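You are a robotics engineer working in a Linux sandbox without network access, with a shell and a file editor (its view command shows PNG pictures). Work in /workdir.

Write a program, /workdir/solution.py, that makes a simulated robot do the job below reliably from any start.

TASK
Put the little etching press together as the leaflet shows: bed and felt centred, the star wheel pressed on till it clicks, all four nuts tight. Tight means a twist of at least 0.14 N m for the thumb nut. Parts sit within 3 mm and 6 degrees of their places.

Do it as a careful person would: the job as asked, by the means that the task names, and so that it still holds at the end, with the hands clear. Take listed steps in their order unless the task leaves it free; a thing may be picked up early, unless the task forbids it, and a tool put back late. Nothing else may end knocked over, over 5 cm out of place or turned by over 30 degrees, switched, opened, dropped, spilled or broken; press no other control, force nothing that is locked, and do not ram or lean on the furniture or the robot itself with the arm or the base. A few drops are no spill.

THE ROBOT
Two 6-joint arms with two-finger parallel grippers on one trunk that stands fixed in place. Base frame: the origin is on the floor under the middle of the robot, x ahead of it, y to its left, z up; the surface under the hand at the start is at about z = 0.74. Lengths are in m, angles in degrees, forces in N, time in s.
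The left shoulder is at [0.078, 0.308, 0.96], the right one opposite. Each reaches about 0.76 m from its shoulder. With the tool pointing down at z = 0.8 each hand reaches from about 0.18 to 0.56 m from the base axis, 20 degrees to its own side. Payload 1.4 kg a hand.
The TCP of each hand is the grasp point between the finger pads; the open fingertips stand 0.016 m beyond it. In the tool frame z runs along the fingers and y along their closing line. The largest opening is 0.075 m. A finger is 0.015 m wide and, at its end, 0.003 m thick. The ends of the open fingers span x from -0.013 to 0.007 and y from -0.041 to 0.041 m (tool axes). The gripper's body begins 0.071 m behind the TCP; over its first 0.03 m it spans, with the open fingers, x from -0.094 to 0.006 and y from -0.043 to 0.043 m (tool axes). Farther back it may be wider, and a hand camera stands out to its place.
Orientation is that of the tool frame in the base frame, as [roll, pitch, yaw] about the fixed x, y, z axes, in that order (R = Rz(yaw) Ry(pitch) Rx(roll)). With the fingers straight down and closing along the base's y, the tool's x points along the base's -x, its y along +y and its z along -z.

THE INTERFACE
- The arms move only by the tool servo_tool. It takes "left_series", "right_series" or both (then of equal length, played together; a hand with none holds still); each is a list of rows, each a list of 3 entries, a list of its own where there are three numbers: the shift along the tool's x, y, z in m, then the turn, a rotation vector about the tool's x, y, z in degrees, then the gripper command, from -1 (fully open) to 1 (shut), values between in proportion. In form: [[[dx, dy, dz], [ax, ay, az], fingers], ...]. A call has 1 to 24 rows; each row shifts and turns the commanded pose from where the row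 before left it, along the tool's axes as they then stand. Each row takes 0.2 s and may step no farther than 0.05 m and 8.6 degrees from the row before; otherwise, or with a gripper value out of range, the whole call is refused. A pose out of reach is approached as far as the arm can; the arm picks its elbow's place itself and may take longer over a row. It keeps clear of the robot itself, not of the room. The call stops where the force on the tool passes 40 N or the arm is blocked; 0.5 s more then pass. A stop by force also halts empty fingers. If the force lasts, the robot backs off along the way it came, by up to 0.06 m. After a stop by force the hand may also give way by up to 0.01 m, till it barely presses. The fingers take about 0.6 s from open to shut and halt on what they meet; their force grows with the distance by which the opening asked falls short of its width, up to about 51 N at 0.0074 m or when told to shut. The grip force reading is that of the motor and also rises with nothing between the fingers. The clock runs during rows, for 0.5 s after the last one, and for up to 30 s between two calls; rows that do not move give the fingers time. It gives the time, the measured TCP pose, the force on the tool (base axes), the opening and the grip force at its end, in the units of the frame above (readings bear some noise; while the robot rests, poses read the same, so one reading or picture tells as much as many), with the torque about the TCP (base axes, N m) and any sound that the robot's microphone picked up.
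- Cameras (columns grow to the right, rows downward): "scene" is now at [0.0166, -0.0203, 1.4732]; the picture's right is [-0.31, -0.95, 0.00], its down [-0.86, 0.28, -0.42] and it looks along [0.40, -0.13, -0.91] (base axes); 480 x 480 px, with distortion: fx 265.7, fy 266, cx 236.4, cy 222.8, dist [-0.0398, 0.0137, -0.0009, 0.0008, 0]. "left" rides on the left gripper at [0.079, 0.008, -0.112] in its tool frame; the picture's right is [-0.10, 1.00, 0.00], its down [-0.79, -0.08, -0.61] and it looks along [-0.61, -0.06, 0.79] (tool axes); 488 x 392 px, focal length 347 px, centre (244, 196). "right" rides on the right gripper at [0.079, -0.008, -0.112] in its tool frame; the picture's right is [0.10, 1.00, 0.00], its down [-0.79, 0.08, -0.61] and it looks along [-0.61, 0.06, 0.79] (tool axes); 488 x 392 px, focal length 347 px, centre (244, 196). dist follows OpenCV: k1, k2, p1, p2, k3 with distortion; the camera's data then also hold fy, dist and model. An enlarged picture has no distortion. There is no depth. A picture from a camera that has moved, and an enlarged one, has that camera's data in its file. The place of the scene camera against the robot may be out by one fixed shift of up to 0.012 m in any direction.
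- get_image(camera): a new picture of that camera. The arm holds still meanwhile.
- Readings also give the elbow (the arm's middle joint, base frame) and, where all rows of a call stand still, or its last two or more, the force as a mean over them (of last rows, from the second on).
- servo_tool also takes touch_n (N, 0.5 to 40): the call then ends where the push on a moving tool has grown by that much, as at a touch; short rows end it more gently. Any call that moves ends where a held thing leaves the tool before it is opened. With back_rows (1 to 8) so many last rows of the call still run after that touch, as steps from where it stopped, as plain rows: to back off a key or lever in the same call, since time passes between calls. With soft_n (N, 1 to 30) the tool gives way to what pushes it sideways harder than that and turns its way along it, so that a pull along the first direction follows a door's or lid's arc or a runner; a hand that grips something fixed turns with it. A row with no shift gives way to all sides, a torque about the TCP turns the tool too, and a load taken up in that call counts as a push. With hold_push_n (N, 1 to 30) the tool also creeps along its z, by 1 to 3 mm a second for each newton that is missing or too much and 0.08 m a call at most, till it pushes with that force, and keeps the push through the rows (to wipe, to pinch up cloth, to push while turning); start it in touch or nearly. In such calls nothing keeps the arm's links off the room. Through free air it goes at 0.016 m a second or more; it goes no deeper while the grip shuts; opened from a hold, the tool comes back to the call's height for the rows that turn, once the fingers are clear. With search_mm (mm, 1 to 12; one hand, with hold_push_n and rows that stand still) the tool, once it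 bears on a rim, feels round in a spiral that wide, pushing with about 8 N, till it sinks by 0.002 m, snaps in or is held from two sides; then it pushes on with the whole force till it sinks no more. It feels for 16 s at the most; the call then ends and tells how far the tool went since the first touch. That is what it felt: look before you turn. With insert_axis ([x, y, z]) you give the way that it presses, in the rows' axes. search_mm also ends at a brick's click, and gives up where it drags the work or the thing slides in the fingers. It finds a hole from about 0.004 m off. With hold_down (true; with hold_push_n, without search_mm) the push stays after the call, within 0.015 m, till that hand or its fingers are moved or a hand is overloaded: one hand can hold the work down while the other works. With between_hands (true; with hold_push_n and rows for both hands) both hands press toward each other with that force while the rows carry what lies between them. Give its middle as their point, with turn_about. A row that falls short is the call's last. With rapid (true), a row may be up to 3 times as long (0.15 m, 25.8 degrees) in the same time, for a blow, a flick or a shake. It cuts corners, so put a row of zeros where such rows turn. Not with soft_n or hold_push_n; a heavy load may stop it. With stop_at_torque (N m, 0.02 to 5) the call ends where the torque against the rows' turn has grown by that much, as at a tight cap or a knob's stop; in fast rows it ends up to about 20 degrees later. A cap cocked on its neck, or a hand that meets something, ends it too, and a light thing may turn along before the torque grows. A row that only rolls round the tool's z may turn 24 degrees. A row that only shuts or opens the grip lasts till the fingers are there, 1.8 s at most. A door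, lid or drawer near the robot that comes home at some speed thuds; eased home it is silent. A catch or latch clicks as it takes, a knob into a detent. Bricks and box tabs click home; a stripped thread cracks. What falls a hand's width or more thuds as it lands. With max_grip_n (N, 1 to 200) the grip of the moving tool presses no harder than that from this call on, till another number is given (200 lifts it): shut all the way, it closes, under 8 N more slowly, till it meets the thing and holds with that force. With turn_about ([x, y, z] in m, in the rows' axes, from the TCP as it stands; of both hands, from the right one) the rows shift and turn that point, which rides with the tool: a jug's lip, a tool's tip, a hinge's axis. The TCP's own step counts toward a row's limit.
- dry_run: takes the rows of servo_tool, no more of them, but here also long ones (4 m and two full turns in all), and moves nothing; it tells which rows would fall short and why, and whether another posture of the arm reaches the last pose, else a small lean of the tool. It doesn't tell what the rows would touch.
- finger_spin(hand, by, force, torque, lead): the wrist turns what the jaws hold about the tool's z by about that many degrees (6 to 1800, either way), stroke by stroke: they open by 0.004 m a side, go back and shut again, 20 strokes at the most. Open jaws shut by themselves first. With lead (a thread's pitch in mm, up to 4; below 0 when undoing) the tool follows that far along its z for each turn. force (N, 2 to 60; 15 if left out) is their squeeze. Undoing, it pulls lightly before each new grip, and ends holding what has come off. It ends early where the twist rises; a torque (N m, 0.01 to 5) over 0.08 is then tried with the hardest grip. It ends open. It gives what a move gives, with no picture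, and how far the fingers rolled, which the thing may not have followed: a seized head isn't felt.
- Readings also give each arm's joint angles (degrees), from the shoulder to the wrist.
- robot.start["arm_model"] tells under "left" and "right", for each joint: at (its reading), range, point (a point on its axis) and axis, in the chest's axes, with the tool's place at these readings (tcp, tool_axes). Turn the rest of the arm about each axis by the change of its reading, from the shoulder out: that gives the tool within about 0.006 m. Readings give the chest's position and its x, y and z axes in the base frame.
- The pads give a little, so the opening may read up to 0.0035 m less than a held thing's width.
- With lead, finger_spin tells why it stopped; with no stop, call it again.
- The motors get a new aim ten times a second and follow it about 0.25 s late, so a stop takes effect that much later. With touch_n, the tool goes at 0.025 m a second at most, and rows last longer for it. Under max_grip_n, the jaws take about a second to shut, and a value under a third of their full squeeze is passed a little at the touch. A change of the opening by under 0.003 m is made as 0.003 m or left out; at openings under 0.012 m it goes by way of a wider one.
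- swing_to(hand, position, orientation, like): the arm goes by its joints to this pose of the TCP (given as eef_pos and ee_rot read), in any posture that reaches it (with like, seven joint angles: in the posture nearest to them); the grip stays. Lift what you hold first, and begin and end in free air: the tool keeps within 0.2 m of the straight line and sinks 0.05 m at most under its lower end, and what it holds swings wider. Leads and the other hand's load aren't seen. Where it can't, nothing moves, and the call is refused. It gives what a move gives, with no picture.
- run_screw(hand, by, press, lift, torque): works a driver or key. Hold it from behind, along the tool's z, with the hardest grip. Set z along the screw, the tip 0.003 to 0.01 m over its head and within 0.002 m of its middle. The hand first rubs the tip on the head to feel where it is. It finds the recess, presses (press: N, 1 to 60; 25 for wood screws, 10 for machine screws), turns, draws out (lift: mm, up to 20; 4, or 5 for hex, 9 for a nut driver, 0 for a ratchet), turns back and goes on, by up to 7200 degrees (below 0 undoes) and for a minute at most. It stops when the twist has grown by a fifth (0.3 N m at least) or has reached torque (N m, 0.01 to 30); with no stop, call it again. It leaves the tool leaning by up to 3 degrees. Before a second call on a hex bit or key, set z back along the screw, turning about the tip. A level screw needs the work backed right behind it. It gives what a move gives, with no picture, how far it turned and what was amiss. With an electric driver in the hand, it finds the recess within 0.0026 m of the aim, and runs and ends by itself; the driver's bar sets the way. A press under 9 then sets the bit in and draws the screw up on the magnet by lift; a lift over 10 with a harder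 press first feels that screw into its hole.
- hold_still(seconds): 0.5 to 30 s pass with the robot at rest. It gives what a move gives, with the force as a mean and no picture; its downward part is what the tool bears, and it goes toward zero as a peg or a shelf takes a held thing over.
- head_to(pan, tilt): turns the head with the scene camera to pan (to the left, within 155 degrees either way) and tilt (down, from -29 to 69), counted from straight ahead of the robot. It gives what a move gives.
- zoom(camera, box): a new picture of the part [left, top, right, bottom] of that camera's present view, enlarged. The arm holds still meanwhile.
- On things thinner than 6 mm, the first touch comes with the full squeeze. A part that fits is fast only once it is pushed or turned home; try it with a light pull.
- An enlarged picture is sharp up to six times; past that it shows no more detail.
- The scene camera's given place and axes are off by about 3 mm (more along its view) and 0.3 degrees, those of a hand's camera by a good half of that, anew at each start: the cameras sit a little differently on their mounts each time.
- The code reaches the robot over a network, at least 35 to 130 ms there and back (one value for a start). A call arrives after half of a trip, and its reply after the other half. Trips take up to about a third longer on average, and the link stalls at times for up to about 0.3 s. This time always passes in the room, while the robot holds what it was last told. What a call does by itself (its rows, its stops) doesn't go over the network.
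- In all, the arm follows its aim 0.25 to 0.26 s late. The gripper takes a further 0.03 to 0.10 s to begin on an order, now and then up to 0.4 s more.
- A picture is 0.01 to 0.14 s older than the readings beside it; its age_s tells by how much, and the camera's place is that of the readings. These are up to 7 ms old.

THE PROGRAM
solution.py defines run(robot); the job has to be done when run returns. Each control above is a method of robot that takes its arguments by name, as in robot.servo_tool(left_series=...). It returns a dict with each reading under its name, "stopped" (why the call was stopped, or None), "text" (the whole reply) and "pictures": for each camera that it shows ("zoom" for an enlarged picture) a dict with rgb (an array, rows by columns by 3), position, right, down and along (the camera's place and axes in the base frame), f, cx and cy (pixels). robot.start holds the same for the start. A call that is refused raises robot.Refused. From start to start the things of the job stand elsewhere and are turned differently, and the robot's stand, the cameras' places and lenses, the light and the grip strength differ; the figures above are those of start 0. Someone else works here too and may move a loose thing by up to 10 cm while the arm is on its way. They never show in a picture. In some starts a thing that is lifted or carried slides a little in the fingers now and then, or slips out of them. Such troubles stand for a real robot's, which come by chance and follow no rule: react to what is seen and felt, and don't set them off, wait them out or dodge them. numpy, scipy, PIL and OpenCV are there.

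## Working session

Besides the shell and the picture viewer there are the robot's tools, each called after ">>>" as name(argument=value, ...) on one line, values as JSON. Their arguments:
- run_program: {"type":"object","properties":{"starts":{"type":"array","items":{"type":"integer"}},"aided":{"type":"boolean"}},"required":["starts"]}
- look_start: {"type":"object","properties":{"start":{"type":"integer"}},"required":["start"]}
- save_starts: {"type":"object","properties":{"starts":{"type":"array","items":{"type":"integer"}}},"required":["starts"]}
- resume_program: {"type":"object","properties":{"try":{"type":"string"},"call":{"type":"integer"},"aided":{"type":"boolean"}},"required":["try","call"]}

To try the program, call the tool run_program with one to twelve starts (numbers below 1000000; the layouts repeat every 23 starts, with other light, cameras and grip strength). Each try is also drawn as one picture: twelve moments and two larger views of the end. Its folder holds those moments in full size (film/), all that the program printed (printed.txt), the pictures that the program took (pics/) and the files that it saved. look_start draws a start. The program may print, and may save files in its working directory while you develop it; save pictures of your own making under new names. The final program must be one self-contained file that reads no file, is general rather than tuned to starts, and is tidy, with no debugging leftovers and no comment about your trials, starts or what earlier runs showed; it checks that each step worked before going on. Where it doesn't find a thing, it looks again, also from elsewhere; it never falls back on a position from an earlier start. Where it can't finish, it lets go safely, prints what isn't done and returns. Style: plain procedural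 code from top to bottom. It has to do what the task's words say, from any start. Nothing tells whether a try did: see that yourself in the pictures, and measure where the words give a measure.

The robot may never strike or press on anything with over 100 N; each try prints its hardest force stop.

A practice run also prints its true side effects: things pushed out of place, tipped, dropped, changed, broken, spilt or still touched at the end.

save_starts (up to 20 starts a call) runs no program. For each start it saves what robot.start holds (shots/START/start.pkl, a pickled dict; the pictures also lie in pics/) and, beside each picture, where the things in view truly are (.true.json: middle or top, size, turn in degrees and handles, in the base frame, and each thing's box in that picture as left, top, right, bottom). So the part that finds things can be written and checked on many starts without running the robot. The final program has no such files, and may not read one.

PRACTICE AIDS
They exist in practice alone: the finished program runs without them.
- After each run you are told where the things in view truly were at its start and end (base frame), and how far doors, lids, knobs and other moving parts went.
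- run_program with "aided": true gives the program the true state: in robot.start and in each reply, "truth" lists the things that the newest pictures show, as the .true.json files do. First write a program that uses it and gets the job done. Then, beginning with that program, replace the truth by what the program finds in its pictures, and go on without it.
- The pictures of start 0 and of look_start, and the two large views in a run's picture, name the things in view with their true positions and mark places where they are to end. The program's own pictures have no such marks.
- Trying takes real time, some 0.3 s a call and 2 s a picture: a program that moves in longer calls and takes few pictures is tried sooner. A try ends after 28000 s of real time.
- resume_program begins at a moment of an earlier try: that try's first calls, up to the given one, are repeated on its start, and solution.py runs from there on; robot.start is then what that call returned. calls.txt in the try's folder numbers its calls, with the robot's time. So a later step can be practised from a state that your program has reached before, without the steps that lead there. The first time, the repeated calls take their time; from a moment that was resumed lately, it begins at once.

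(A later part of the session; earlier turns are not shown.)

```bash
cd /workdir; cat src/75*.py
```

```text
# ---------------------------------------------------------------- taking and letting go

SQUEEZE = dict(felt=6, nut=25)


def lifted(T, height):
    return shift(height * Z) @ T


def use(arm):
    """Get the other arm out of the way."""
    if not other(arm).load:
        park(other(arm))


def hover_above(arm, tool, opening, least=20):
    """The lowest pose so far over a pose of the tool that it, and what it holds, keeps well clear of everything."""
    heights = np.arange(0, 186, 5)
    poses, things = lifted(tool, heights[:, None]), obstacles(arm)
    room = clearance(gripper_shape(round(opening)), poses, things, 12)
    if arm.load:
        room = np.minimum(room, clearance(arm.load.shape, poses @ arm.load.T, things, 12))
    margins = leeway(arm, poses)
    in_reach = np.minimum.accumulate(margins) > min(1, margins[0] - 1)
    return poses[np.where(in_reach, room + 10 * heights.clip(max=least), -np.inf).argmax()]


def opening_for(arm, tool, width):
    """How wide to open at a pose of the tool, so as to be about as far from the part as from what is next to it."""
    openings = np.minimum(width + np.array([6, 8, 11, 14, 18]), WIDEST).round().astype(int)
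    things = obstacles(arm)
    rooms = [min(apart(gripper_shape(w), tool[None], shape, T, 9)[0] for shape, T in things) for w in openings]
    return openings[np.argmax(rooms)]


def note_bump(pick):
    """Remember where the fingertips were when a grasp failed."""
    world.bumps += list(fingertips(pick.arm.tool, pick.span).reshape(2, 2, 3).mean(0))


def reach_for(part, pick):
    """Bring the open fingers round a part; False if it is not where it was expected."""
    arm, planned = pick.arm, where(part)

    def target():
        return (where(part) if part is world.base else nearest_twin(part.kind, where(part), planned)) @ pick.hold

    use(arm)
    opening = opening_for(arm, target(), pick.span)
    set_fingers(arm, opening)
    travel(arm, hover_above(arm, target(), opening))
    if part is not world.base:
        loosen(part, six((2, 1), (1, 2)))
    if not look(arm.camera, [part]):
        part.found = part.seated
        search(zoom(arm.camera, np.zeros(2), arm.camera.size), [part], 0.66)
        world.phantoms.append(spot(planned))
        return False
    if not alike(part.kind, where(part), planned, 14, 12) or leeway(arm, target()) < 0:
        return False
    poses = shift(np.arange(8, spot(arm.tool)[2] - spot(target())[2] + 9, 2.)[:, None] * Z) @ target()
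    room = clearance(gripper_shape(round(pick.width - 4)), poses, [(part.shape, where(part))], 5)
    over = 8 + 2 * (np.flatnonzero(room < 4).max(initial=-1) + 1)
    run_up = plan_run_up(arm, target(), Z)
    slide(arm, lifted(target(), over + 14))
    arrive(arm, lifted(target(), over + 4), run_up)
    look(arm.camera, [part])
    for _ in range(3):
        if arrive(arm, lifted(target(), over - 2), run_up) < 1:
            break
    if feel_toward(arm, target(), 3):
        note_bump(pick)
        slide(arm, lifted(arm.tool, over))
        loosen(part, six((3, 1), (2, 5)))
        return False
    steer(arm, target(), 1.8, 1)
    pick.closing = (target() @ inverse(pick.hold) @ pick.square)[:3, 1]
    pick.middle = spot(target() @ inverse(pick.hold) @ pick.square, PINCH)
    return True


def grip(part, pick):
    """Take hold of a part; False if that did not work."""
    arm = pick.arm
    if not reach_for(part, pick):
        return False
    opening = arm.opening
    set_fingers(arm, 0, max_grip_n=SQUEEZE.get(part.kind, 200))
    if not -7 < arm.opening - pick.width < 3:
        note_bump(pick)
        set_fingers(arm, opening)
        slide(arm, hover_above(arm, arm.tool, opening))
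        loosen(part, six((5, 1), (3, 10)))
        return False
    attach(part, arm)
    arm.load, arm.width, arm.gripped = part, pick.width, arm.opening
    if part is not world.base:
        middle = spot(inverse(arm.tool), pick.middle)
        part.T = shift(middle * [1, 0, 1]) @ turn(swing(arm.tool[:3, :3].T @ pick.closing, Y)) @ shift(-middle) @ part.T
    loosen(part, np.array([0.8, 1.2, 0.8, 2, 2, 2]))
    return True


def let_go(arm, onto, spare=8):
    """Open the fingers a little; the part stays on the base or (None) in the room."""
    relax(arm)
    part, arm.load = arm.load, None
    attach(part, onto)
    loosen(part, six(1.5, 2))
    set_fingers(arm, min(arm.width + spare, WIDEST))


def withdraw(arm):
    """Take a hand up until it is well clear; empty fingers first go back along themselves where that is freer."""
    steps = np.arange(3, 31, 3)[:, None]
    up, back = (room_along(arm, solve(arm, shift(steps * way) @ arm.tool), 3, False).min() for way in (Z, -arm.tool[:3, 2]))
    if back > up + 1 and not arm.load:
        slide(arm, arm.tool @ shift(-25 * Z), 8)
    slide(arm, hover_above(arm, arm.tool, arm.opening, 30), 6 if arm.load else 8)


def take(part, pick):
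    """Grip a part, lift it and see how it sits in the fingers; False if that did not work."""
    if not grip(part, pick):
        return False
    part.source = where(part)
    withdraw(pick.arm)
    unsettle(pick.arm)
    look(pick.arm.camera, [part])
    return True


def put_down(arm, T):
    """Set the load down on the table or a board, at about the pose T."""
    part = arm.load
    travel(arm, lifted(T, 25) @ inverse(part.T))
    look(arm.camera, [part])
    T = nearest_twin(part.kind, T, where(part))
    slide(arm, lifted(T, 8) @ inverse(part.T))
    feel_toward(arm, lifted(T, -4) @ inverse(part.T), 2)
    let_go(arm, None)
    withdraw(arm)
    restart(part, lying(part.kind, where(part))[0], six((4, 2), (2, 6)))
    part.found = bool(look(arm.camera, [part]))


def shunned_by_base():
    """The room round the base, as shapes and poses, in which nothing is to be put down."""
    return [(make_shape([box(-135, 135, -125, 85, 0, 150)], 50), where(world.base))]


def set_aside(part, shunned, B, most=np.inf):
    """Try to move a loose part to a free place from which it can best be taken to the base at B.

    False if there is no way to do so that costs less than most.
    """
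    places = free_places(part, shunned)
    onward = onward_costs(part, places, B)
    for pick in detour_picks(part, places, onward)[:8]:
        if pick.cost < most and place_plan(pick.arm, part, pick.square, pick.width, places, onward):
            if take(part, pick):
                put_away(pick.arm, places, onward)
            return True
    return False


def put_away(arm, places, onward):
    """Put the load down at the best of the places, or else where it came from."""
    plan = place_plan(arm, arm.load, inverse(arm.load.T), arm.width, places, onward)
    put_down(arm, plan.T if plan else arm.load.source)


def stow(arm):
    """Put the load down where it can best be taken up again."""
    places = free_places(arm.load, shunned_by_base())
    put_away(arm, places, onward_costs(arm.load, places, where(world.base)))


def loose_parts():
    return [part for part in world.parts[1:] if part.found and part.on is None]


def take_costs(part, places):
    """The cost of reaching a part at each of the places, whatever lies around it."""
    index = np.arange(len(grasps(part.kind).costs))
    return np.min([lying_costs(arm, part.kind, places, index).min(1) for arm in world.arms], axis=0)


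def hooks(part):
    """Ways to swing an end of a long, flat part nearer with the shut fingers behind it, in the part's frame."""
    T, half, found = where(part), part.shape.high, []
    up = np.sign(T[2, 2])
    depth = min(6.5, spot(T)[2] + half[2] - ground(spot(T)[None])[0] - 1.5)
    others = [(neighbour.shape, where(neighbour)) for neighbour in world.parts if neighbour.found and neighbour is not part]
    for end, side, angle in itertools.product(SIGNS, SIGNS, (15, 25, 35, 45)):
        pivot = shift(-0.55 * end * half[0] * X)
        swings = pivot @ turn(Z, -end * side * np.linspace(0, angle, angle // 2)) @ inverse(pivot)
        after = T @ swings[-1:]
        nearer = spot(T)[0] - spot(after[0])[0]
        cost = min(onward_costs(part, after, where(world.base))[0], 20 + take_costs(part, after)[0]) + angle / 8 - nearer / 20
        cost += sum((4 - apart(part.shape, T @ swings, shape, A, 4)).max() / 2 for shape, A in others)
        for arm, lean in itertools.product(world.arms, range(10, 51, 10)):
            tip = [end * (half[0] - 14), side * (half[1] + 2.5 + depth * np.tan(lean * RAD)), up * (half[2] - depth)]
            tools = swings @ shift(tip) @ turn(X, 90 - 90 * up) @ pointing(90 * side * up, lean) @ shift([-7, 0, -16])
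            reach = reach_cost(arm, T @ tools, [25 * Z]).max()
            if nearer > 0 and reach < np.inf and clearance(gripper_shape(0), T @ tools[::2], obstacles(arm, [part])).min() > 1:
                found.append(Record(arm=arm, tools=tools, swing=swings[-1], cost=cost + reach + lean / 20))
    return found


def draw_nearer(part):
    """Try to swing a flat part that is out of reach toward the robot; False if there is no way."""
    far = part.kind in RAISED and take_costs(part, where(part)[None])[0] > 4
    hook = min(hooks(part) if far else [], key=lambda hook: hook.cost, default=None)
    if hook is None:
        return False
    arm, planned = hook.arm, where(part)
    use(arm)
    set_fingers(arm, 0, max_grip_n=15)
    travel(arm, lifted(planned @ hook.tools[0], 25))
    for height in (14, 8):
        loosen(part, six((2, 1), (1, 2)))
        part.found = bool(look(arm.camera, [part]))
        if not part.found or not alike(part.kind, where(part), planned, 14, 12):
            return True
        T = nearest_twin(part.kind, where(part), planned)
        steer(arm, lifted(T @ hook.tools[0], height))
    feel_toward(arm, T @ hook.tools[0], 3)
    follow(arm, T @ hook.tools[1:], touch_n=14)
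    withdraw(arm)
    restart(part, T @ hook.swing, six(10, 10))
    part.found = False
    return True


def get_at(part, shunned, B):
    """Set a part aside; if it cannot be taken, first draw it nearer or take away what lies next to it."""
    def distance(neighbour):
        return apart(neighbour.shape, where(neighbour)[None], part.shape, where(part), 70)[0]

    if part.kind in RAISED and (set_aside(part, shunned, B, 45) or draw_nearer(part)) or set_aside(part, shunned, B):
        return
    around = (make_shape([rod(-60 * Z, 60 * Z, part.shape.radius + 60)], 50), shift(spot(where(part))))
    for neighbour in sorted(loose_parts(), key=distance):
        if neighbour is not part and distance(neighbour) < 70 and set_aside(neighbour, shunned + [around], B):
            return
    part.found = False
    world.phantoms.append(spot(where(part)))
    raise Trouble(f'no way to take the {part.kind}')
```

```bash
cd /workdir; cat src/85*.py src/90*.py
```

```text
# ---------------------------------------------------------------- bringing parts to their seats

LAYERS = ('bed', 'felt')


def true_seat(kind, seat):
    """A seat, shifted sideways as far as the parts that form it are seen to be off their own places."""
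    offsets = []
    for host in mounted():
        if (kind, host.kind) == ('felt', 'bed'):
            return shift((spot(host.T) - spot(host.T).clip(-1, 1)) * X) @ seat
        if (kind, host.kind) == ('wheel', 'drive'):
            offsets.append(spot(host.T, -70 * Y) - spot(SEATS['drive'][0], -70 * Y))
        elif kind in ('drive', 'top', 'block') and host.kind == 'cheek' and spot(host.T)[1] * spot(seat)[1] > -500:
            offsets.append(spot(host.T, 112 * Z) - spot(SEATS['cheek'][host.number], 112 * Z))
    return shift(np.mean(offsets or [0 * Z], axis=0).clip(-1.5, 1.5) * (way_out(kind) == 0)) @ seat


def seat_miss(part, seat):
    """The step from where a part is to its seat, in the base's axes."""
    T, seat = inverse(where(world.base)) @ where(part), true_seat(part.kind, seat)
    miss = between(nearest_twin(part.kind, T, seat), seat)
    if part.kind in ROLLERS + ('nut', 'wheel'):
        miss[5 if part.kind == 'nut' else 4] = 0
    return miss


def height_over(part, seat):
    return -seat_miss(part, seat)[:3] @ way_out(part.kind)


def off_line(part, seat):
    """How far a part is to the side of the line along which it goes to its seat."""
    return norm(np.cross(seat_miss(part, seat)[:3], way_out(part.kind)))


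def over_seat(arm, seat, height):
    """The pose of the tool that holds its load so far out from a seat."""
    kind = arm.load.kind
    return where(world.base) @ shift(height * way_out(kind)) @ true_seat(kind, seat) @ inverse(arm.load.T)


def measure(part, seat, cameras):
    """Look at a part, its seat and the press around that; say whether the part was seen."""
    points = np.concatenate([apply(T, part.shape.corners) for T in (where(part), where(world.base) @ seat)])
    kinds = ('cheek', 'drive', 'bridge') + LAYERS * (part.kind in LAYERS)
    near = [neighbour for neighbour in mounted() if neighbour is not part and neighbour.kind in kinds]
    seen = [body for camera in cameras for body in look(camera, [world.base] + near + [part], points, 25)]
    if world.base not in seen and world.base.last.amount > 60 and follow_base(surroundings([where(world.base)])):
        raise Trouble('the base has been moved')
    return part in seen


def best_view(arm, part):
    """A free pose of the tool from which its camera sees most of a part."""
    points, views = apply(where(part), part.shape.probes), []
    for aside, pitch in itertools.product((0, -45, 45), (-20, 5, 30)):
        try:
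            tool = vantage(arm, points.mean(0), 200 + part.shape.radius, aside, pitch)
        except Trouble:
            continue
        seen = in_sight(points, spot(tool @ arm.camera.T), [(shape, T, 0.5) for shape, T in obstacles(arm, [part])])
        views.append((seen.mean() - norm(spot(tool) - points.mean(0)) / 2000, tool))
    return max(views, key=lambda view: view[0])[1] if views else None


def second_look(arm, part, seat):
    """Have an empty hand look at a part and its seat from the side; say whether the part was seen."""
    tool = best_view(arm, part)
    if tool is None:
        return False
    travel(arm, tool)
    seen = measure(part, seat, [arm.camera])
    park(arm)
    return seen


def line_up(arm, seat, run_up, aside):
    """Bring the load, by sight, to just outside the press on its line to a seat, or so far aside of that."""
    part, height = arm.load, ENTRY[arm.load.kind] + 3.5
    if not run_up.count:
        arrive(arm, over_seat(arm, seat, height + 6), run_up)
        measure(part, seat, [arm.camera, world.scene])
    for attempt in range(5):
        arrive(arm, over_seat(arm, aside @ seat, height), run_up)
        if not attempt:
            measure(part, seat, [arm.camera, world.scene])
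        if off_line(part, aside @ seat) < 0.6 + 0.15 * attempt and abs(height_over(part, seat) - height) < 2.5:
            return


def push_in(arm, push, **options):
    """Push the load toward its seat with a force."""
    axis = arm.tool[:3, :3].T @ where(world.base)[:3, :3] @ -way_out(arm.load.kind)
    return servo([(arm, [arm.aim] * 10)], hold_push_n=push, insert_axis=axis.tolist(), **options)


def after_contact(arm, seat):
    """See how far out from its seat the load is, now that it may have been pushed about."""
    unsettle(arm)
    loosen(arm.load, six(0.3, 0.5))
    measure(arm.load, seat, [arm.camera, world.scene])
    return height_over(arm.load, seat)


def lower(arm, plan, aside, searching):
    """Move the load on until it is near enough to its seat to be let go; False if it gets stuck."""
    kind = arm.load.kind
    inside = max(ENTRY[kind] - 13, plan.drop or -2.5)
    stuck = feel_toward(arm, over_seat(arm, aside @ plan.seat, inside), 1.6)
    if not stuck and inside > (plan.drop or -2.5):
        stuck = feel_toward(arm, over_seat(arm, plan.seat, plan.drop or -2.5), 5, 14)
    reached = np.inf
    while (height := after_contact(arm, plan.seat)) > plan.drop + (2 if stuck else 3.5):
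        if height > reached - 2:
            return False
        reached = height
        if stuck and (height > ENTRY[kind] - 5 or kind == 'block'):
            if not searching:
                return False
            push_in(arm, 8, search_mm=7)
        stuck = feel_toward(arm, over_seat(arm, plan.seat, plan.drop or -2.5), 3, 14)
    return True


def lay_true(arm, plan):
    """Lift the bed or the felt a little and lay it down anew, until it is in the middle."""
    aside = np.zeros(3)
    for _ in range(4):
        if off_line(arm.load, plan.seat) < 1:
            return
        slide(arm, over_seat(arm, shift(aside) @ plan.seat, plan.drop + 10), 4)
        feel_toward(arm, over_seat(arm, shift(aside) @ plan.seat, plan.drop or -1), 3)
        after_contact(arm, plan.seat)
        aside += seat_miss(arm.load, plan.seat)[:3] * [0.6, 0.3, 0]


def insert(arm, plan):
    """Bring the load into its seat; after each failure, try again a little to another side."""
    part, entry, out = arm.load, ENTRY[arm.load.kind], way_out(arm.load.kind)
    travel(arm, over_seat(arm, plan.seat, entry + 18))
    measure(part, plan.seat, [arm.camera])
    run_up = plan_run_up(arm, arm.tool, where(world.base)[:3, :3] @ out)
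    near, far = circle(0 * Z, out, 1.3, 5)[0][[0, 2, 4, 1, 3]], circle(0 * Z, out, 2.2, 6)[0][[0, 3, 1, 4, 2, 5]]
    for attempt, aside in enumerate(shift([0 * Z, 0 * Z, *near, 0 * Z, *far])):
        if attempt in (1, 7):
            second_look(other(arm), part, plan.seat)
        line_up(arm, plan.seat, run_up, aside)
        searching = attempt >= dict(wheel=1, block=2).get(part.kind, 7)
        if lower(arm, plan, aside, searching) and (part.kind != 'nut' or start_thread(arm, plan.number)):
            return
        slide(arm, over_seat(arm, plan.seat, entry + 10), 5)
        unsettle(arm)
        run_up.count = 0
    raise Trouble(f'the {part.kind} does not go in')


def sits(part, number):
    """Whether a part is in a seat; a nut or the wheel may still have some way to go, and a roller has end play."""
    seat = SEATS[part.kind][number]
    miss, height = seat_miss(part, seat), height_over(part, seat)
    deep = abs(height) < 2.5 or 0 < height < dict(nut=12, wheel=7).get(part.kind, 0)
    aside = norm(miss[:2] * [1, 0.6]) if part.kind in ROLLERS else off_line(part, seat)
    return deep and aside < 2.2 and norm(miss[3:]) < dict(bridge=9, nut=9, wheel=6).get(part.kind, 4)


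def unseat(part):
    attach(part, None)
    part.seated, part.number, part.twist, part.tight = False, None, 0.0, False


def release(arm, plan):
    """Let go of a part at its seat and check that it sits there."""
    part = arm.load
    let_go(arm, world.base)
    withdraw(arm)
    seat = lifted(plan.seat, ENTRY['nut'] - 0.5) if part.kind == 'nut' else plan.seat
    for again in (False, True):
        restart(part, where(world.base) @ seat, six(1.5, 2), world.base)
        part.found = second_look(arm, part, seat) if again else measure(part, seat, [arm.camera, world.scene])
        if part.found and sits(part, plan.number):
            part.seated, part.number = True, plan.number
            return
    unseat(part)
    raise Trouble(f'the {part.kind} does not sit right')


def fetch(loose, number):
    """Take one of some loose parts such that it can go to a seat; return the arm and the plan, or None for now."""
    options = [(pick, part) for part in loose for pick in direct_picks(part, number, where(part))[:6]]
    best = Record(cost=np.inf)
    for pick, part in sorted(options, key=lambda option: option[0].cost):
        plan = seat_plan(pick.arm, part, number, pick.square, pick.width) if pick.cost < best.cost - 2 else None
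        if plan and max(pick.cost, pick.own + plan.cost) < best.cost:
            best = Record(cost=max(pick.cost, pick.own + plan.cost), pick=pick, part=part)
    if best.cost == np.inf:
        return get_at(loose[0], shunned_by_base(), where(world.base))
    if take(best.part, best.pick):
        plan = seat_plan(best.pick.arm, best.part, number, inverse(best.part.T), best.pick.width)
        return (best.pick.arm, plan) if plan else stow(best.pick.arm)


def advance(kind):
    """Do the next thing that brings a part of a kind nearer to its seat."""
    find_missing()
    loose = [part for part in loose_parts() if part.kind == kind]
    if not loose:
        for part in parts_of(kind):
            part.sought = False
        world.phantoms = []
        raise Trouble(f'a {kind} is not to be found')
    for part, number in itertools.product(loose, open_seats(kind)):
        if sits(part, number):
            attach(part, world.base)
            part.seated, part.number = True, number
            return
    strays = blockers(where(world.base)[None], kind == 'wheel')
    if strays and strays[0].kind != kind:
        return get_at(strays[0], shunned_by_base(), where(world.base))
    number = open_seats(kind)[0]
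    fetched = fetch(strays[:1] or loose, number)
    if fetched:
        arm, plan = fetched
        world.clicked &= kind != 'wheel'
        insert(arm, plan)
        if kind in LAYERS:
            lay_true(arm, plan)
        if kind == 'wheel':
            press_home(arm, plan.seat)
        release(arm, plan)


def mount(kind):
    """Bring all parts of a kind to their seats."""
    for _ in range(5 * len(SEATS[kind]) + 5):
        if open_seats(kind):
            advance(kind)
    if open_seats(kind):
        raise Trouble(f'no headway with the {kind}')
    if kind == 'wheel' and not world.clicked:
        press_again(parts_of('wheel')[0])
        if not world.clicked:
            raise Trouble('the wheel does not click')


# ---------------------------------------------------------------- the job

def free_hands():
    """Put down what the hands hold, and take them out of the way."""
    for arm in world.arms:
        if room_along(arm, true_joints(arm)[None])[0] < 12:
            withdraw(arm)
        if arm.load:
            stow(arm)
        park(arm)


def attempt(step, *arguments, tries=6):
    """Run a step, and after each trouble free the hands and run it again; False if it never gets through."""
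    for count in range(tries):
        try:
            if count:
                free_hands()
            step(*arguments)
            return True
        except Exception as trouble:
            print('Trouble:', trouble)
    return False


def set_down(arm):
    """Lower a load that finds no better place until it bears on something, and leave it there."""
    feel_toward(arm, lifted(arm.tool, TABLE - apply(where(arm.load), arm.load.shape.corners)[:, 2].min()), 4)
    let_go(arm, None)
    withdraw(arm)


def undone():
    """What is not done, in words."""
    left = [f'a {kind} is not in its place' for kind in SEATS if open_seats(kind)]
    left += ['the wheel has not clicked'] * (not world.clicked)
    left += [f'the {kind} is not in the middle' for kind, off in zip(LAYERS, off_centre()) if norm(off) > 3]
    return left + ['a nut is not tight' for nut in parts_of('nut') if not nut.tight]


def run(robot):
    wake(robot)
    list_parts()
    if attempt(get_ready, tries=3):
        attempt(place_base, tries=4)
        if all(attempt(mount, kind) for kind in SEATS):
            for number in range(len(RODS)):
                attempt(screw, number, is_down)
            attempt(centre_bed, 1.6, tries=3)
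            for number in 2 * list(range(len(RODS))):
                attempt(screw, number, is_tight)
            attempt(centre_bed, 2.5, tries=2)
    if not attempt(free_hands, tries=3):
        for arm in world.arms:
            if arm.load:
                attempt(set_down, arm, tries=1)
    print('Not done: ' + '; '.join(undone()) if undone() else 'The press is put together.')
```

```bash
cd /workdir; cat src/87*.py; cat src/80*.py
```

```text
# ---------------------------------------------------------------- the wheel and the nuts

NUT_WIDTH, NUT_OPENING, PITCH = 23.2, 32.0, 1.0

# The twists (N m) beyond the joints' own drag from which a nut counts as snug and as tight, and the most to give it.
SNUG, TIGHT, MOST_TWIST = 0.08, 0.2, 0.5


def hold_down(arm, aims):
    """Press the base onto the table with an empty hand, clear of the other one's aims; False if it cannot get there."""
    B, second = where(world.base), shapes_of(other(arm)) + [(gripper_shape(22), T) for T in aims]
    costs = brace_costs(arm, B) + crowding(inverse(B) @ other(arm).tool[None])[:, 0] / 2
    some = cheapest(costs, 60)
    tools = B @ braces().tools[some]
    shapes = [(gripper_shape(0), tools)] + limbs(arm, solve(arm, tools))[1:]
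    room = np.min([clearance(shape, poses, second, 30) for shape, poses in shapes], axis=0)
    for i in cheapest(np.where(room > 8, costs[some] + (30 - room) / 3, np.inf), 1):
        set_fingers(arm, 0, max_grip_n=15)
        travel(arm, lifted(tools[i], 40))
        look(arm.camera, [world.base] + parts_of('cheek'))
        for height in (25, 7):
            steer(arm, lifted(where(world.base) @ braces().tools[some[i]], height), 1.5)
        slide(arm, lifted(arm.tool, -10), 3, touch_n=8)
        servo([(arm, [arm.aim] * 8)], hold_push_n=25, hold_down=True)
        return True
    return False


def press(arm, most):
    """Push the wheel along its shaft, harder and harder until it clicks, and ease off again.

    Each joint is given its share of the push, so that the soft wrist keeps its angles and the wheel stays straight.
    """
    wrist, start, trim = STIFFNESS < 1, arm.read, np.zeros(6)
    for push in np.arange(6, most + 1, 4):
        trim += 0.8 * (start - arm.read)
        aim = np.where(wrist, start + trim, arm.read) + push * push_lead(arm, arm.read, where(world.base))
        poses = in_rows(arm, [forward(arm, aim)])
        stopped = servo([(arm, poses + poses[-1:] * 2)])
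        log('press', push, stopped, 'F', arm.force, 'T', arm.torque, 'moved', (arm.read - start).round(1), 'lead', (aim - arm.read).round(1), between(forward(arm, start), forward(arm, arm.read)).round(1))
        if stopped or world.clicked or norm(spot(forward(arm, arm.read)) - spot(forward(arm, start))) > 25:
            break
    slack = np.where(wrist, start, arm.read - 0.3 * push * push_lead(arm, arm.read, where(world.base)))
    servo([(arm, in_rows(arm, forward(arm, np.linspace(solve(arm, arm.aim), slack, 10)[1:])))])


def press_home(arm, seat):
    """Press the wheel on until it clicks, with the other hand holding the base down if a light push does not do."""
    for most in (16, 42, 42):
        if world.clicked:
            return
        lead = push_lead(arm, arm.read, where(world.base))
        aims = forward(arm, true_joints(arm) + np.array([[12], [24], [36]]) * lead)
        braced = most > 20 and hold_down(other(arm), aims)
        before = arm.tool
        press(arm, most)
        moved = between(before, arm.tool) * [1, 1, 0, 0, 0, 1]
        if braced:
            relax(other(arm))
            withdraw(other(arm))
            park(other(arm))
        if norm(moved[:2]) > 9:
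            world.base.T = flat(nudge(before, moved) @ inverse(before) @ world.base.T)
        loosen(world.base, six((2 + norm(moved[:2]) / 4, 0.01), (0.01, 1 + abs(moved[5]))))
        after_contact(arm, seat)


def press_again(wheel):
    """Take hold of the wheel on its shaft and press it home."""
    B, T = where(world.base), where(wheel)
    options = [pick for arm in world.arms for pick in picks(arm, wheel, T, grasps('wheel').costs, 100)]
    costs = np.array([pick.own + work_cost(pick.arm, 'wheel', B, inverse(B) @ T @ pick.hold[None])[0] for pick in options])
    for i in cheapest(costs, 1):
        if grip(wheel, options[i]):
            wheel.seated, seat = False, SEATS['wheel'][0] @ symmetries('wheel', True)
            seat = seat[(seat[:, :3, :3] * (inverse(B) @ T)[:3, :3]).sum((1, 2)).argmax()]
            press_home(options[i].arm, seat)
            release(options[i].arm, Record(seat=seat, number=0))


def round_rod(number, tool, angles):
    """The poses of a tool that turns a nut down its rod by these angles."""
    axis = where(world.base) @ SEATS['nut'][number]
    return axis @ shift(-PITCH / 360 * angles[:, None] * Z) @ turn(Z, -angles) @ inverse(axis) @ tool


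def start_thread(arm, number):
    """Turn the nut in the hand onto its rod, and try with a light pull whether its thread has caught."""
    tools = round_rod(number, lifted(arm.tool, -1), np.arange(1, 21) * 7.5)
    free = np.minimum(leeway(arm, tools), leeway(arm, lifted(tools, 25))) > 3
    free &= room_along(arm, solve(arm, tools), 3, False) > 1
    follow(arm, tools[:max(np.r_[free, False].argmin(), 6)])
    relax(arm)
    before, aim = arm.tool, arm.aim
    slide(arm, lifted(before, 9), 3, touch_n=9)
    rise = spot(arm.tool, PINCH)[2] - spot(before, PINCH)[2]
    log('pull', round(rise, 1), arm.force, between(before, arm.tool).round(1))
    if rise < 4.5:
        servo([(arm, in_rows(arm, [aim]))])
    return rise < 4.5


def stroke_for(nut):
    """The best stroke on a nut: the arm, its tool's first pose in the base's frame and the angle."""
    way, B, best = ways('nut', nut.number), where(world.base), Record(cost=np.inf)
    options = list(itertools.product(world.arms, (30, 60, 90, 120, 150)))
    costs = np.array([work_cost(arm, 'nut', B, way.tools, angle) + 500 / angle for arm, angle in options])
    costs += grasps('nut').costs[way.index] + way.costs / 2
    for k in np.argsort(costs.min(1)):
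        arm, angle = options[k]
        for i in cheapest(costs[k], 150):
            if costs[k, i] < best.cost - 0.5:
                tools = B @ about_rod(way.tools[i], np.arange(0, angle + 1, 15))
                room = room_cost(tools, np.full(len(tools), NUT_WIDTH + 2), obstacles(arm, [nut]), [10 * Z]).max()
                best = min(best, Record(cost=costs[k, i] + room, arm=arm, tool=way.tools[i], angle=angle),
                           key=lambda stroke: stroke.cost)
    if best.cost == np.inf:
        raise Trouble('no way to turn a nut')
    return best


def nut_height(nut):
    return height_over(nut, SEATS['nut'][nut.number])


def at_nut(nut, stroke, angles=0.0):
    """The poses of the tool, so far into a stroke, at a nut as it is seen now."""
    return where(world.base) @ shift(spot(nut.T) - spot(SEATS['nut'][nut.number])) @ about_rod(stroke.tool, angles)


def reach_nut(nut, stroke):
    """Bring the open fingers round a nut on its rod."""
    arm, seat = stroke.arm, SEATS['nut'][nut.number]
    use(arm)
    set_fingers(arm, NUT_OPENING)
    travel(arm, hover_above(arm, at_nut(nut, stroke), NUT_OPENING))
    if not measure(nut, seat, [arm.camera]):
        if not second_look(arm, nut, seat):
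            unseat(nut)
            nut.found = False
            raise Trouble('a nut has gone from its rod')
        travel(arm, hover_above(arm, at_nut(nut, stroke), NUT_OPENING))
    steer(arm, lifted(at_nut(nut, stroke), 17), 1.5, 1)
    look(arm.camera, [nut])
    steer(arm, lifted(at_nut(nut, stroke), 14), 1.2)
    if feel_toward(arm, at_nut(nut, stroke), 3):
        raise Trouble('the fingers do not get round a nut')


def note_twist(nut, twist):
    """Take in the twist read after a turn; while the nut is still high on its rod, that is the joints' drag."""
    if nut_height(nut) > 5:
        nut.drags.append(twist)
    twist -= np.clip(np.median(nut.drags or [0.09]), 0.03, 0.25)
    nut.twist, nut.tight = twist, min(nut.twist, twist) > TIGHT


def turn_nut(nut, stroke, enough):
    """Grip a nut and turn it, in smaller steps as its twist grows, till the stroke ends or that is enough."""
    arm, turned = stroke.arm, 0
    steer(arm, at_nut(nut, stroke), 1.5, 1)
    start, lead = arm.tool, between(forward(arm, arm.read), arm.aim)
    arm.fingers = 1.0
    while turned < stroke.angle and not (turned and enough(nut)):
        step = 8 if nut.twist > TIGHT else 15 if nut.twist > SNUG else 30 if nut_height(nut) < 4.2 else 150
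        goal = min(turned + step, stroke.angle)
        tools = round_rod(nut.number, start, np.linspace(turned, goal, int((goal - turned) / 7.6) + 2)[1:])
        stopped = follow(arm, tools, lead, max_grip_n=32, stop_at_torque=MOST_TWIST)
        miss = between(tools[-1], arm.tool)
        log('stroke', nut.number, 'STOP' if stopped else '-', goal, arm.torque, arm.force, f'open {arm.opening:.1f}', miss.round(1), f'h {nut_height(nut):.2f}')
        if arm.opening < NUT_WIDTH - 4 or norm(miss[:3]) > 8 and not stopped or stopped and 'torque' not in stopped:
            set_fingers(arm, NUT_OPENING)
            raise Trouble('a stroke on a nut went astray')
        note_twist(nut, MOST_TWIST if stopped else arm.torque[2])
        turned = goal - max(miss[5], 0) * bool(stopped)
        if stopped:
            break
    nut.T = nudge(nut.T, -turned * np.r_[PITCH / 360 * Z, Z])
    loosen(nut, six((0.1, 0.3), (0.3, 8)))
    return turned


def is_down(nut):
    return nut_height(nut) < 3.2 or nut_height(nut) < 5 and nut.twist > SNUG


def is_tight(nut):
    return nut.tight


def screw(number, enough):
    """Turn the nut on a rod, stroke by stroke, until that is enough."""
    mount('nut')
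    nut = next(nut for nut in parts_of('nut') if nut.number == number)
    stroke = stroke_for(nut)
    arm, nut.tight = stroke.arm, False
    reach_nut(nut, stroke)
    for count in range(3000 // stroke.angle):
        turned = turn_nut(nut, stroke, enough)
        if enough(nut):
            break
        arm.fingers = fingers_for(NUT_OPENING)
        follow(arm, at_nut(nut, stroke, np.linspace(turned, 0, int(turned / 8) + 2)))
        if count % 2 == 0:
            look(arm.camera, [nut])
    relax(arm)
    set_fingers(arm, NUT_OPENING)
    withdraw(arm)
    if not enough(nut):
        raise Trouble('a nut turns without coming down')


def off_centre():
    """How far the bed and the felt are from the middle of the press, in the base's axes."""
    return np.array([spot(part.T) * [1, 1, 0] for part in mounted() if part.kind in LAYERS])


def watch_bed(moved, mm):
    """Allow for the bed and the felt having moved by about so much, give or take so many mm along the press."""
    for part in mounted():
        if part.kind in LAYERS:
            part.T = shift(moved * [1, 1, 0]) @ part.T
            loosen(part, np.array([1, 0.3, 0.05, 0.05, 0.05, 0.2]) * mm)


def slide_bed(bed, pick):
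    """Take the bed by its sides, and slide it to the middle by sight."""
    arm = pick.arm
    if not reach_for(bed, pick):
        return
    set_fingers(arm, 0, max_grip_n=25)
    moved, stopped = 0 * Z, None
    for _ in range(8):
        watch_bed(moved, 1.5)
        measure(bed, SEATS['bed'][0], [arm.camera, world.scene])
        miss, axes, before = -off_centre().mean(0), where(world.base)[:3, :3], spot(arm.tool)
        if norm(miss) < 0.7 or stopped:
            break
        stopped = slide(arm, shift(axes @ miss) @ arm.tool, 1, touch_n=14)
        moved = axes.T @ (spot(arm.tool) - before)
    relax(arm)
    set_fingers(arm, pick.width + 9)
    withdraw(arm)


def centre_bed(within):
    """Look whether the bed and the felt are still in the middle, and slide them back there if not."""
    bed = parts_of('bed')[0]
    for count in range(4):
        watch_bed(0 * Z, 2)
        for arm in world.arms:
            park(arm)
        measure(bed, SEATS['bed'][0], [world.scene])
        any(second_look(arm, bed, SEATS['bed'][0]) for arm in world.arms[::1 if spot(where(bed))[1] > 0 else -1])
        log('centre', off_centre().round(1).tolist())
        if norm(off_centre()).max() < within or norm(off_centre().mean(0)) < 0.8 or count == 3:
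            return
        options = [pick for arm in world.arms for pick in picks(arm, bed, where(bed), grasps('bed').costs)]
        if not options:
            raise Trouble('no way to take hold of the bed')
        slide_bed(bed, min(options, key=lambda pick: pick.cost))


# ---------------------------------------------------------------- moving the base

CARRY_HEIGHT = 24


def flat(T):
    """The pose of the base on the table that is nearest to T."""
    return shift([*spot(T)[:2], TABLE + FEET]) @ turn(Z, yaw_of(T))


def straight_path(goal):
    here = flat(where(world.base))
    step = between(here, goal)
    return nudge(here, step * np.linspace(0, 1, int(max(norm(step[:3]) / 8, abs(step[5]) / 3)) + 3)[:, None])


def blockers(poses, wheel=False):
    """The loose parts that lie in the way of the base, with its wheel if asked, at any of these poses."""
    return [part for part in loose_parts() if base_room(poses, [(part.shape, where(part))], wheel).min() < 8]


def post_picks(arm, corner, path):
    """The best ways for an arm to hold a post all along a path of the base."""
    options, found = handles(), []
    some = np.flatnonzero(options.corners == corner)
    tools = path[:, None] @ options.poses[some]
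    costs = options.costs[some] + reach_cost(arm, tools, [(CARRY_HEIGHT + 8) * Z]).max(0)
    things = obstacles(arm, [world.base])
    for i in cheapest(costs, 12):
        hold, width = options.poses[some[i]], options.widths[some[i]]
        passes = np.concatenate([tools[[0, -1], i], lifted(tools[:, i], CARRY_HEIGHT)])
        if clearance(gripper_shape(round(width + 10)), passes, things).min() > 8:
            found.append(Record(arm=arm, hold=hold, square=hold, width=width, span=width, cost=costs[i]))
    return found


def hands_apart(left, right, path):
    """The least distance between the two arms while they carry the base along a path."""
    room = 30.0
    for B in path[[0, len(path) // 2, -1]]:
        first, second = ([(gripper_shape(round(pick.width + 10)), B @ pick.hold)] + limbs(pick.arm, solve(pick.arm, B @ pick.hold))
                         for pick in (left, right))
        room = min([room] + [clearance(shape, T[None], second, 30)[0] for shape, T in first])
    return room


def carry_picks(path):
    """The grasps with which both hands carry the base along a path; or None."""
    pairs = [(left, right) for corner in range(4) for left, right in
             itertools.product(post_picks(world.arms[0], corner, path), post_picks(world.arms[1], 3 - corner, path))]
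    for left, right in sorted(pairs, key=lambda pair: pair[0].cost + pair[1].cost)[:40]:
        if hands_apart(left, right, path) > 25:
            return [left, right]


def together(arms, holds, path, loaded=True):
    """Move the hands that hold the base along a path of it; unless they are to stay loaded, they end up slack."""
    aims, fade = [], np.linspace(1, 0, len(path))[1:, None]
    for arm, hold in zip(arms, holds):
        tools = nudge(path[1:] @ hold, fade * between(path[0] @ hold, arm.tool))
        lead = between(forward(arm, arm.read), arm.aim) * (1 + 0 * fade if loaded else fade)
        poses = nudge(aims_for(arm, solve(arm, tools)), lead)
        aims.append((arm, np.concatenate([poses, poses[-1:]])))
    return servo(aims)


def find_base(arm):
    """Look where the base has got to on the table."""
    base, expected = world.base, flat(where(world.base))
    restart(base, expected, six((6, 0.3), (0.05, 4)))
    base.found = True
    if not look(arm.camera, [base]) or base.last.score < 0.66:
        for arm in world.arms:
            park(arm)
        base.found = False
        search(surroundings(shift([50 * X + 50 * Y, -50 * X - 50 * Y]) @ expected), [base])
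        if not base.found:
            raise Trouble('the base is not where it was left')
        base.T = nearest_twin('base', base.T, expected)
    look(world.scene, [base])


def haul(picks, path):
    """Carry the base along a path with two hands, or pull it with one."""
    arms = [pick.arm for pick in picks]
    try:
        if all(grip(world.base, pick) for pick in picks):
            holds = [inverse(path[0]) @ arm.tool for arm in arms]
            high = lifted(path, CARRY_HEIGHT if len(arms) == 2 else 8)
            together(arms, holds, nudge(path[0], between(path[0], high[0]) * np.linspace(0, 1, 8)[:, None]))
            together(arms, holds, high[[0] * 5])
            if not together(arms, holds, high):
                together(arms, holds, high[[-1] * 4])
            there = flat(arms[0].tool @ inverse(holds[0]))
            if norm(between(there, path[-1])[:2]) < 15:
                there = path[-1]
            together(arms, holds, nudge(there, between(path[0], high[0]) * np.linspace(1, 0.15, 12)[:, None]), False)
    finally:
        holding = [arm for arm in arms if arm.load]
        for arm in holding:
            let_go(arm, None)
        for arm in holding:
            withdraw(arm)
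    find_base(arms[-1])


def pull_nearer():
    """Pull the base some way by one post, to where both hands can take it; False if there is no such way."""
    here, options = flat(where(world.base)), []
    fixed = [(body.shape, body.T) for body in world.boards + world.fixtures]
    for corner, length in itertools.product(range(4), (50, 90)):
        path = straight_path(here @ shift(length * unit([(corner // 2 - 0.5) * 168, (corner % 2 - 0.5) * 73, 0])))
        gain = spot(here)[0] - spot(path[-1])[0]
        if gain > 10 and stands_safely(path[-1], 10) and base_room(path[2:], fixed, False).min() > 6:
            cost = min(carry_costs(path[-1:])[0, 0], 60) - gain / 20
            options += [(cost + pick.cost, pick, path) for arm in world.arms for pick in post_picks(arm, corner, path)]
    if options:
        _, pick, path = min(options, key=lambda option: option[0])
        clear_and_haul([pick], path, path[2:])
    return bool(options)


def clear_and_haul(picks, path, swept):
    """Move the base along a path, unless a part that lies where it sweeps has to be set aside first."""
    for part in blockers(swept):
        return get_at(part, [(FOOTPRINTS[1], T) for T in path], path[-1])
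    haul(picks, path)


def move_base(goals):
    """Move the base to the first of these poses that it can be carried to, or else nearer; False if it stays."""
    for goal in goals:
        path = straight_path(goal)
        picks = carry_picks(path)
        if picks:
            clear_and_haul(picks, path, np.concatenate([lifted(path, CARRY_HEIGHT - 4), path[-1:]]))
            return True
    return pull_nearer()


def place_base():
    """Bring the base to where the arms can best work on it."""
    places = stances()
    costs = job_costs(places)
    for _ in range(10):
        find_missing()
        goals = better_stances(places, costs)
        if not len(goals) or not move_base(goals):
            return
```

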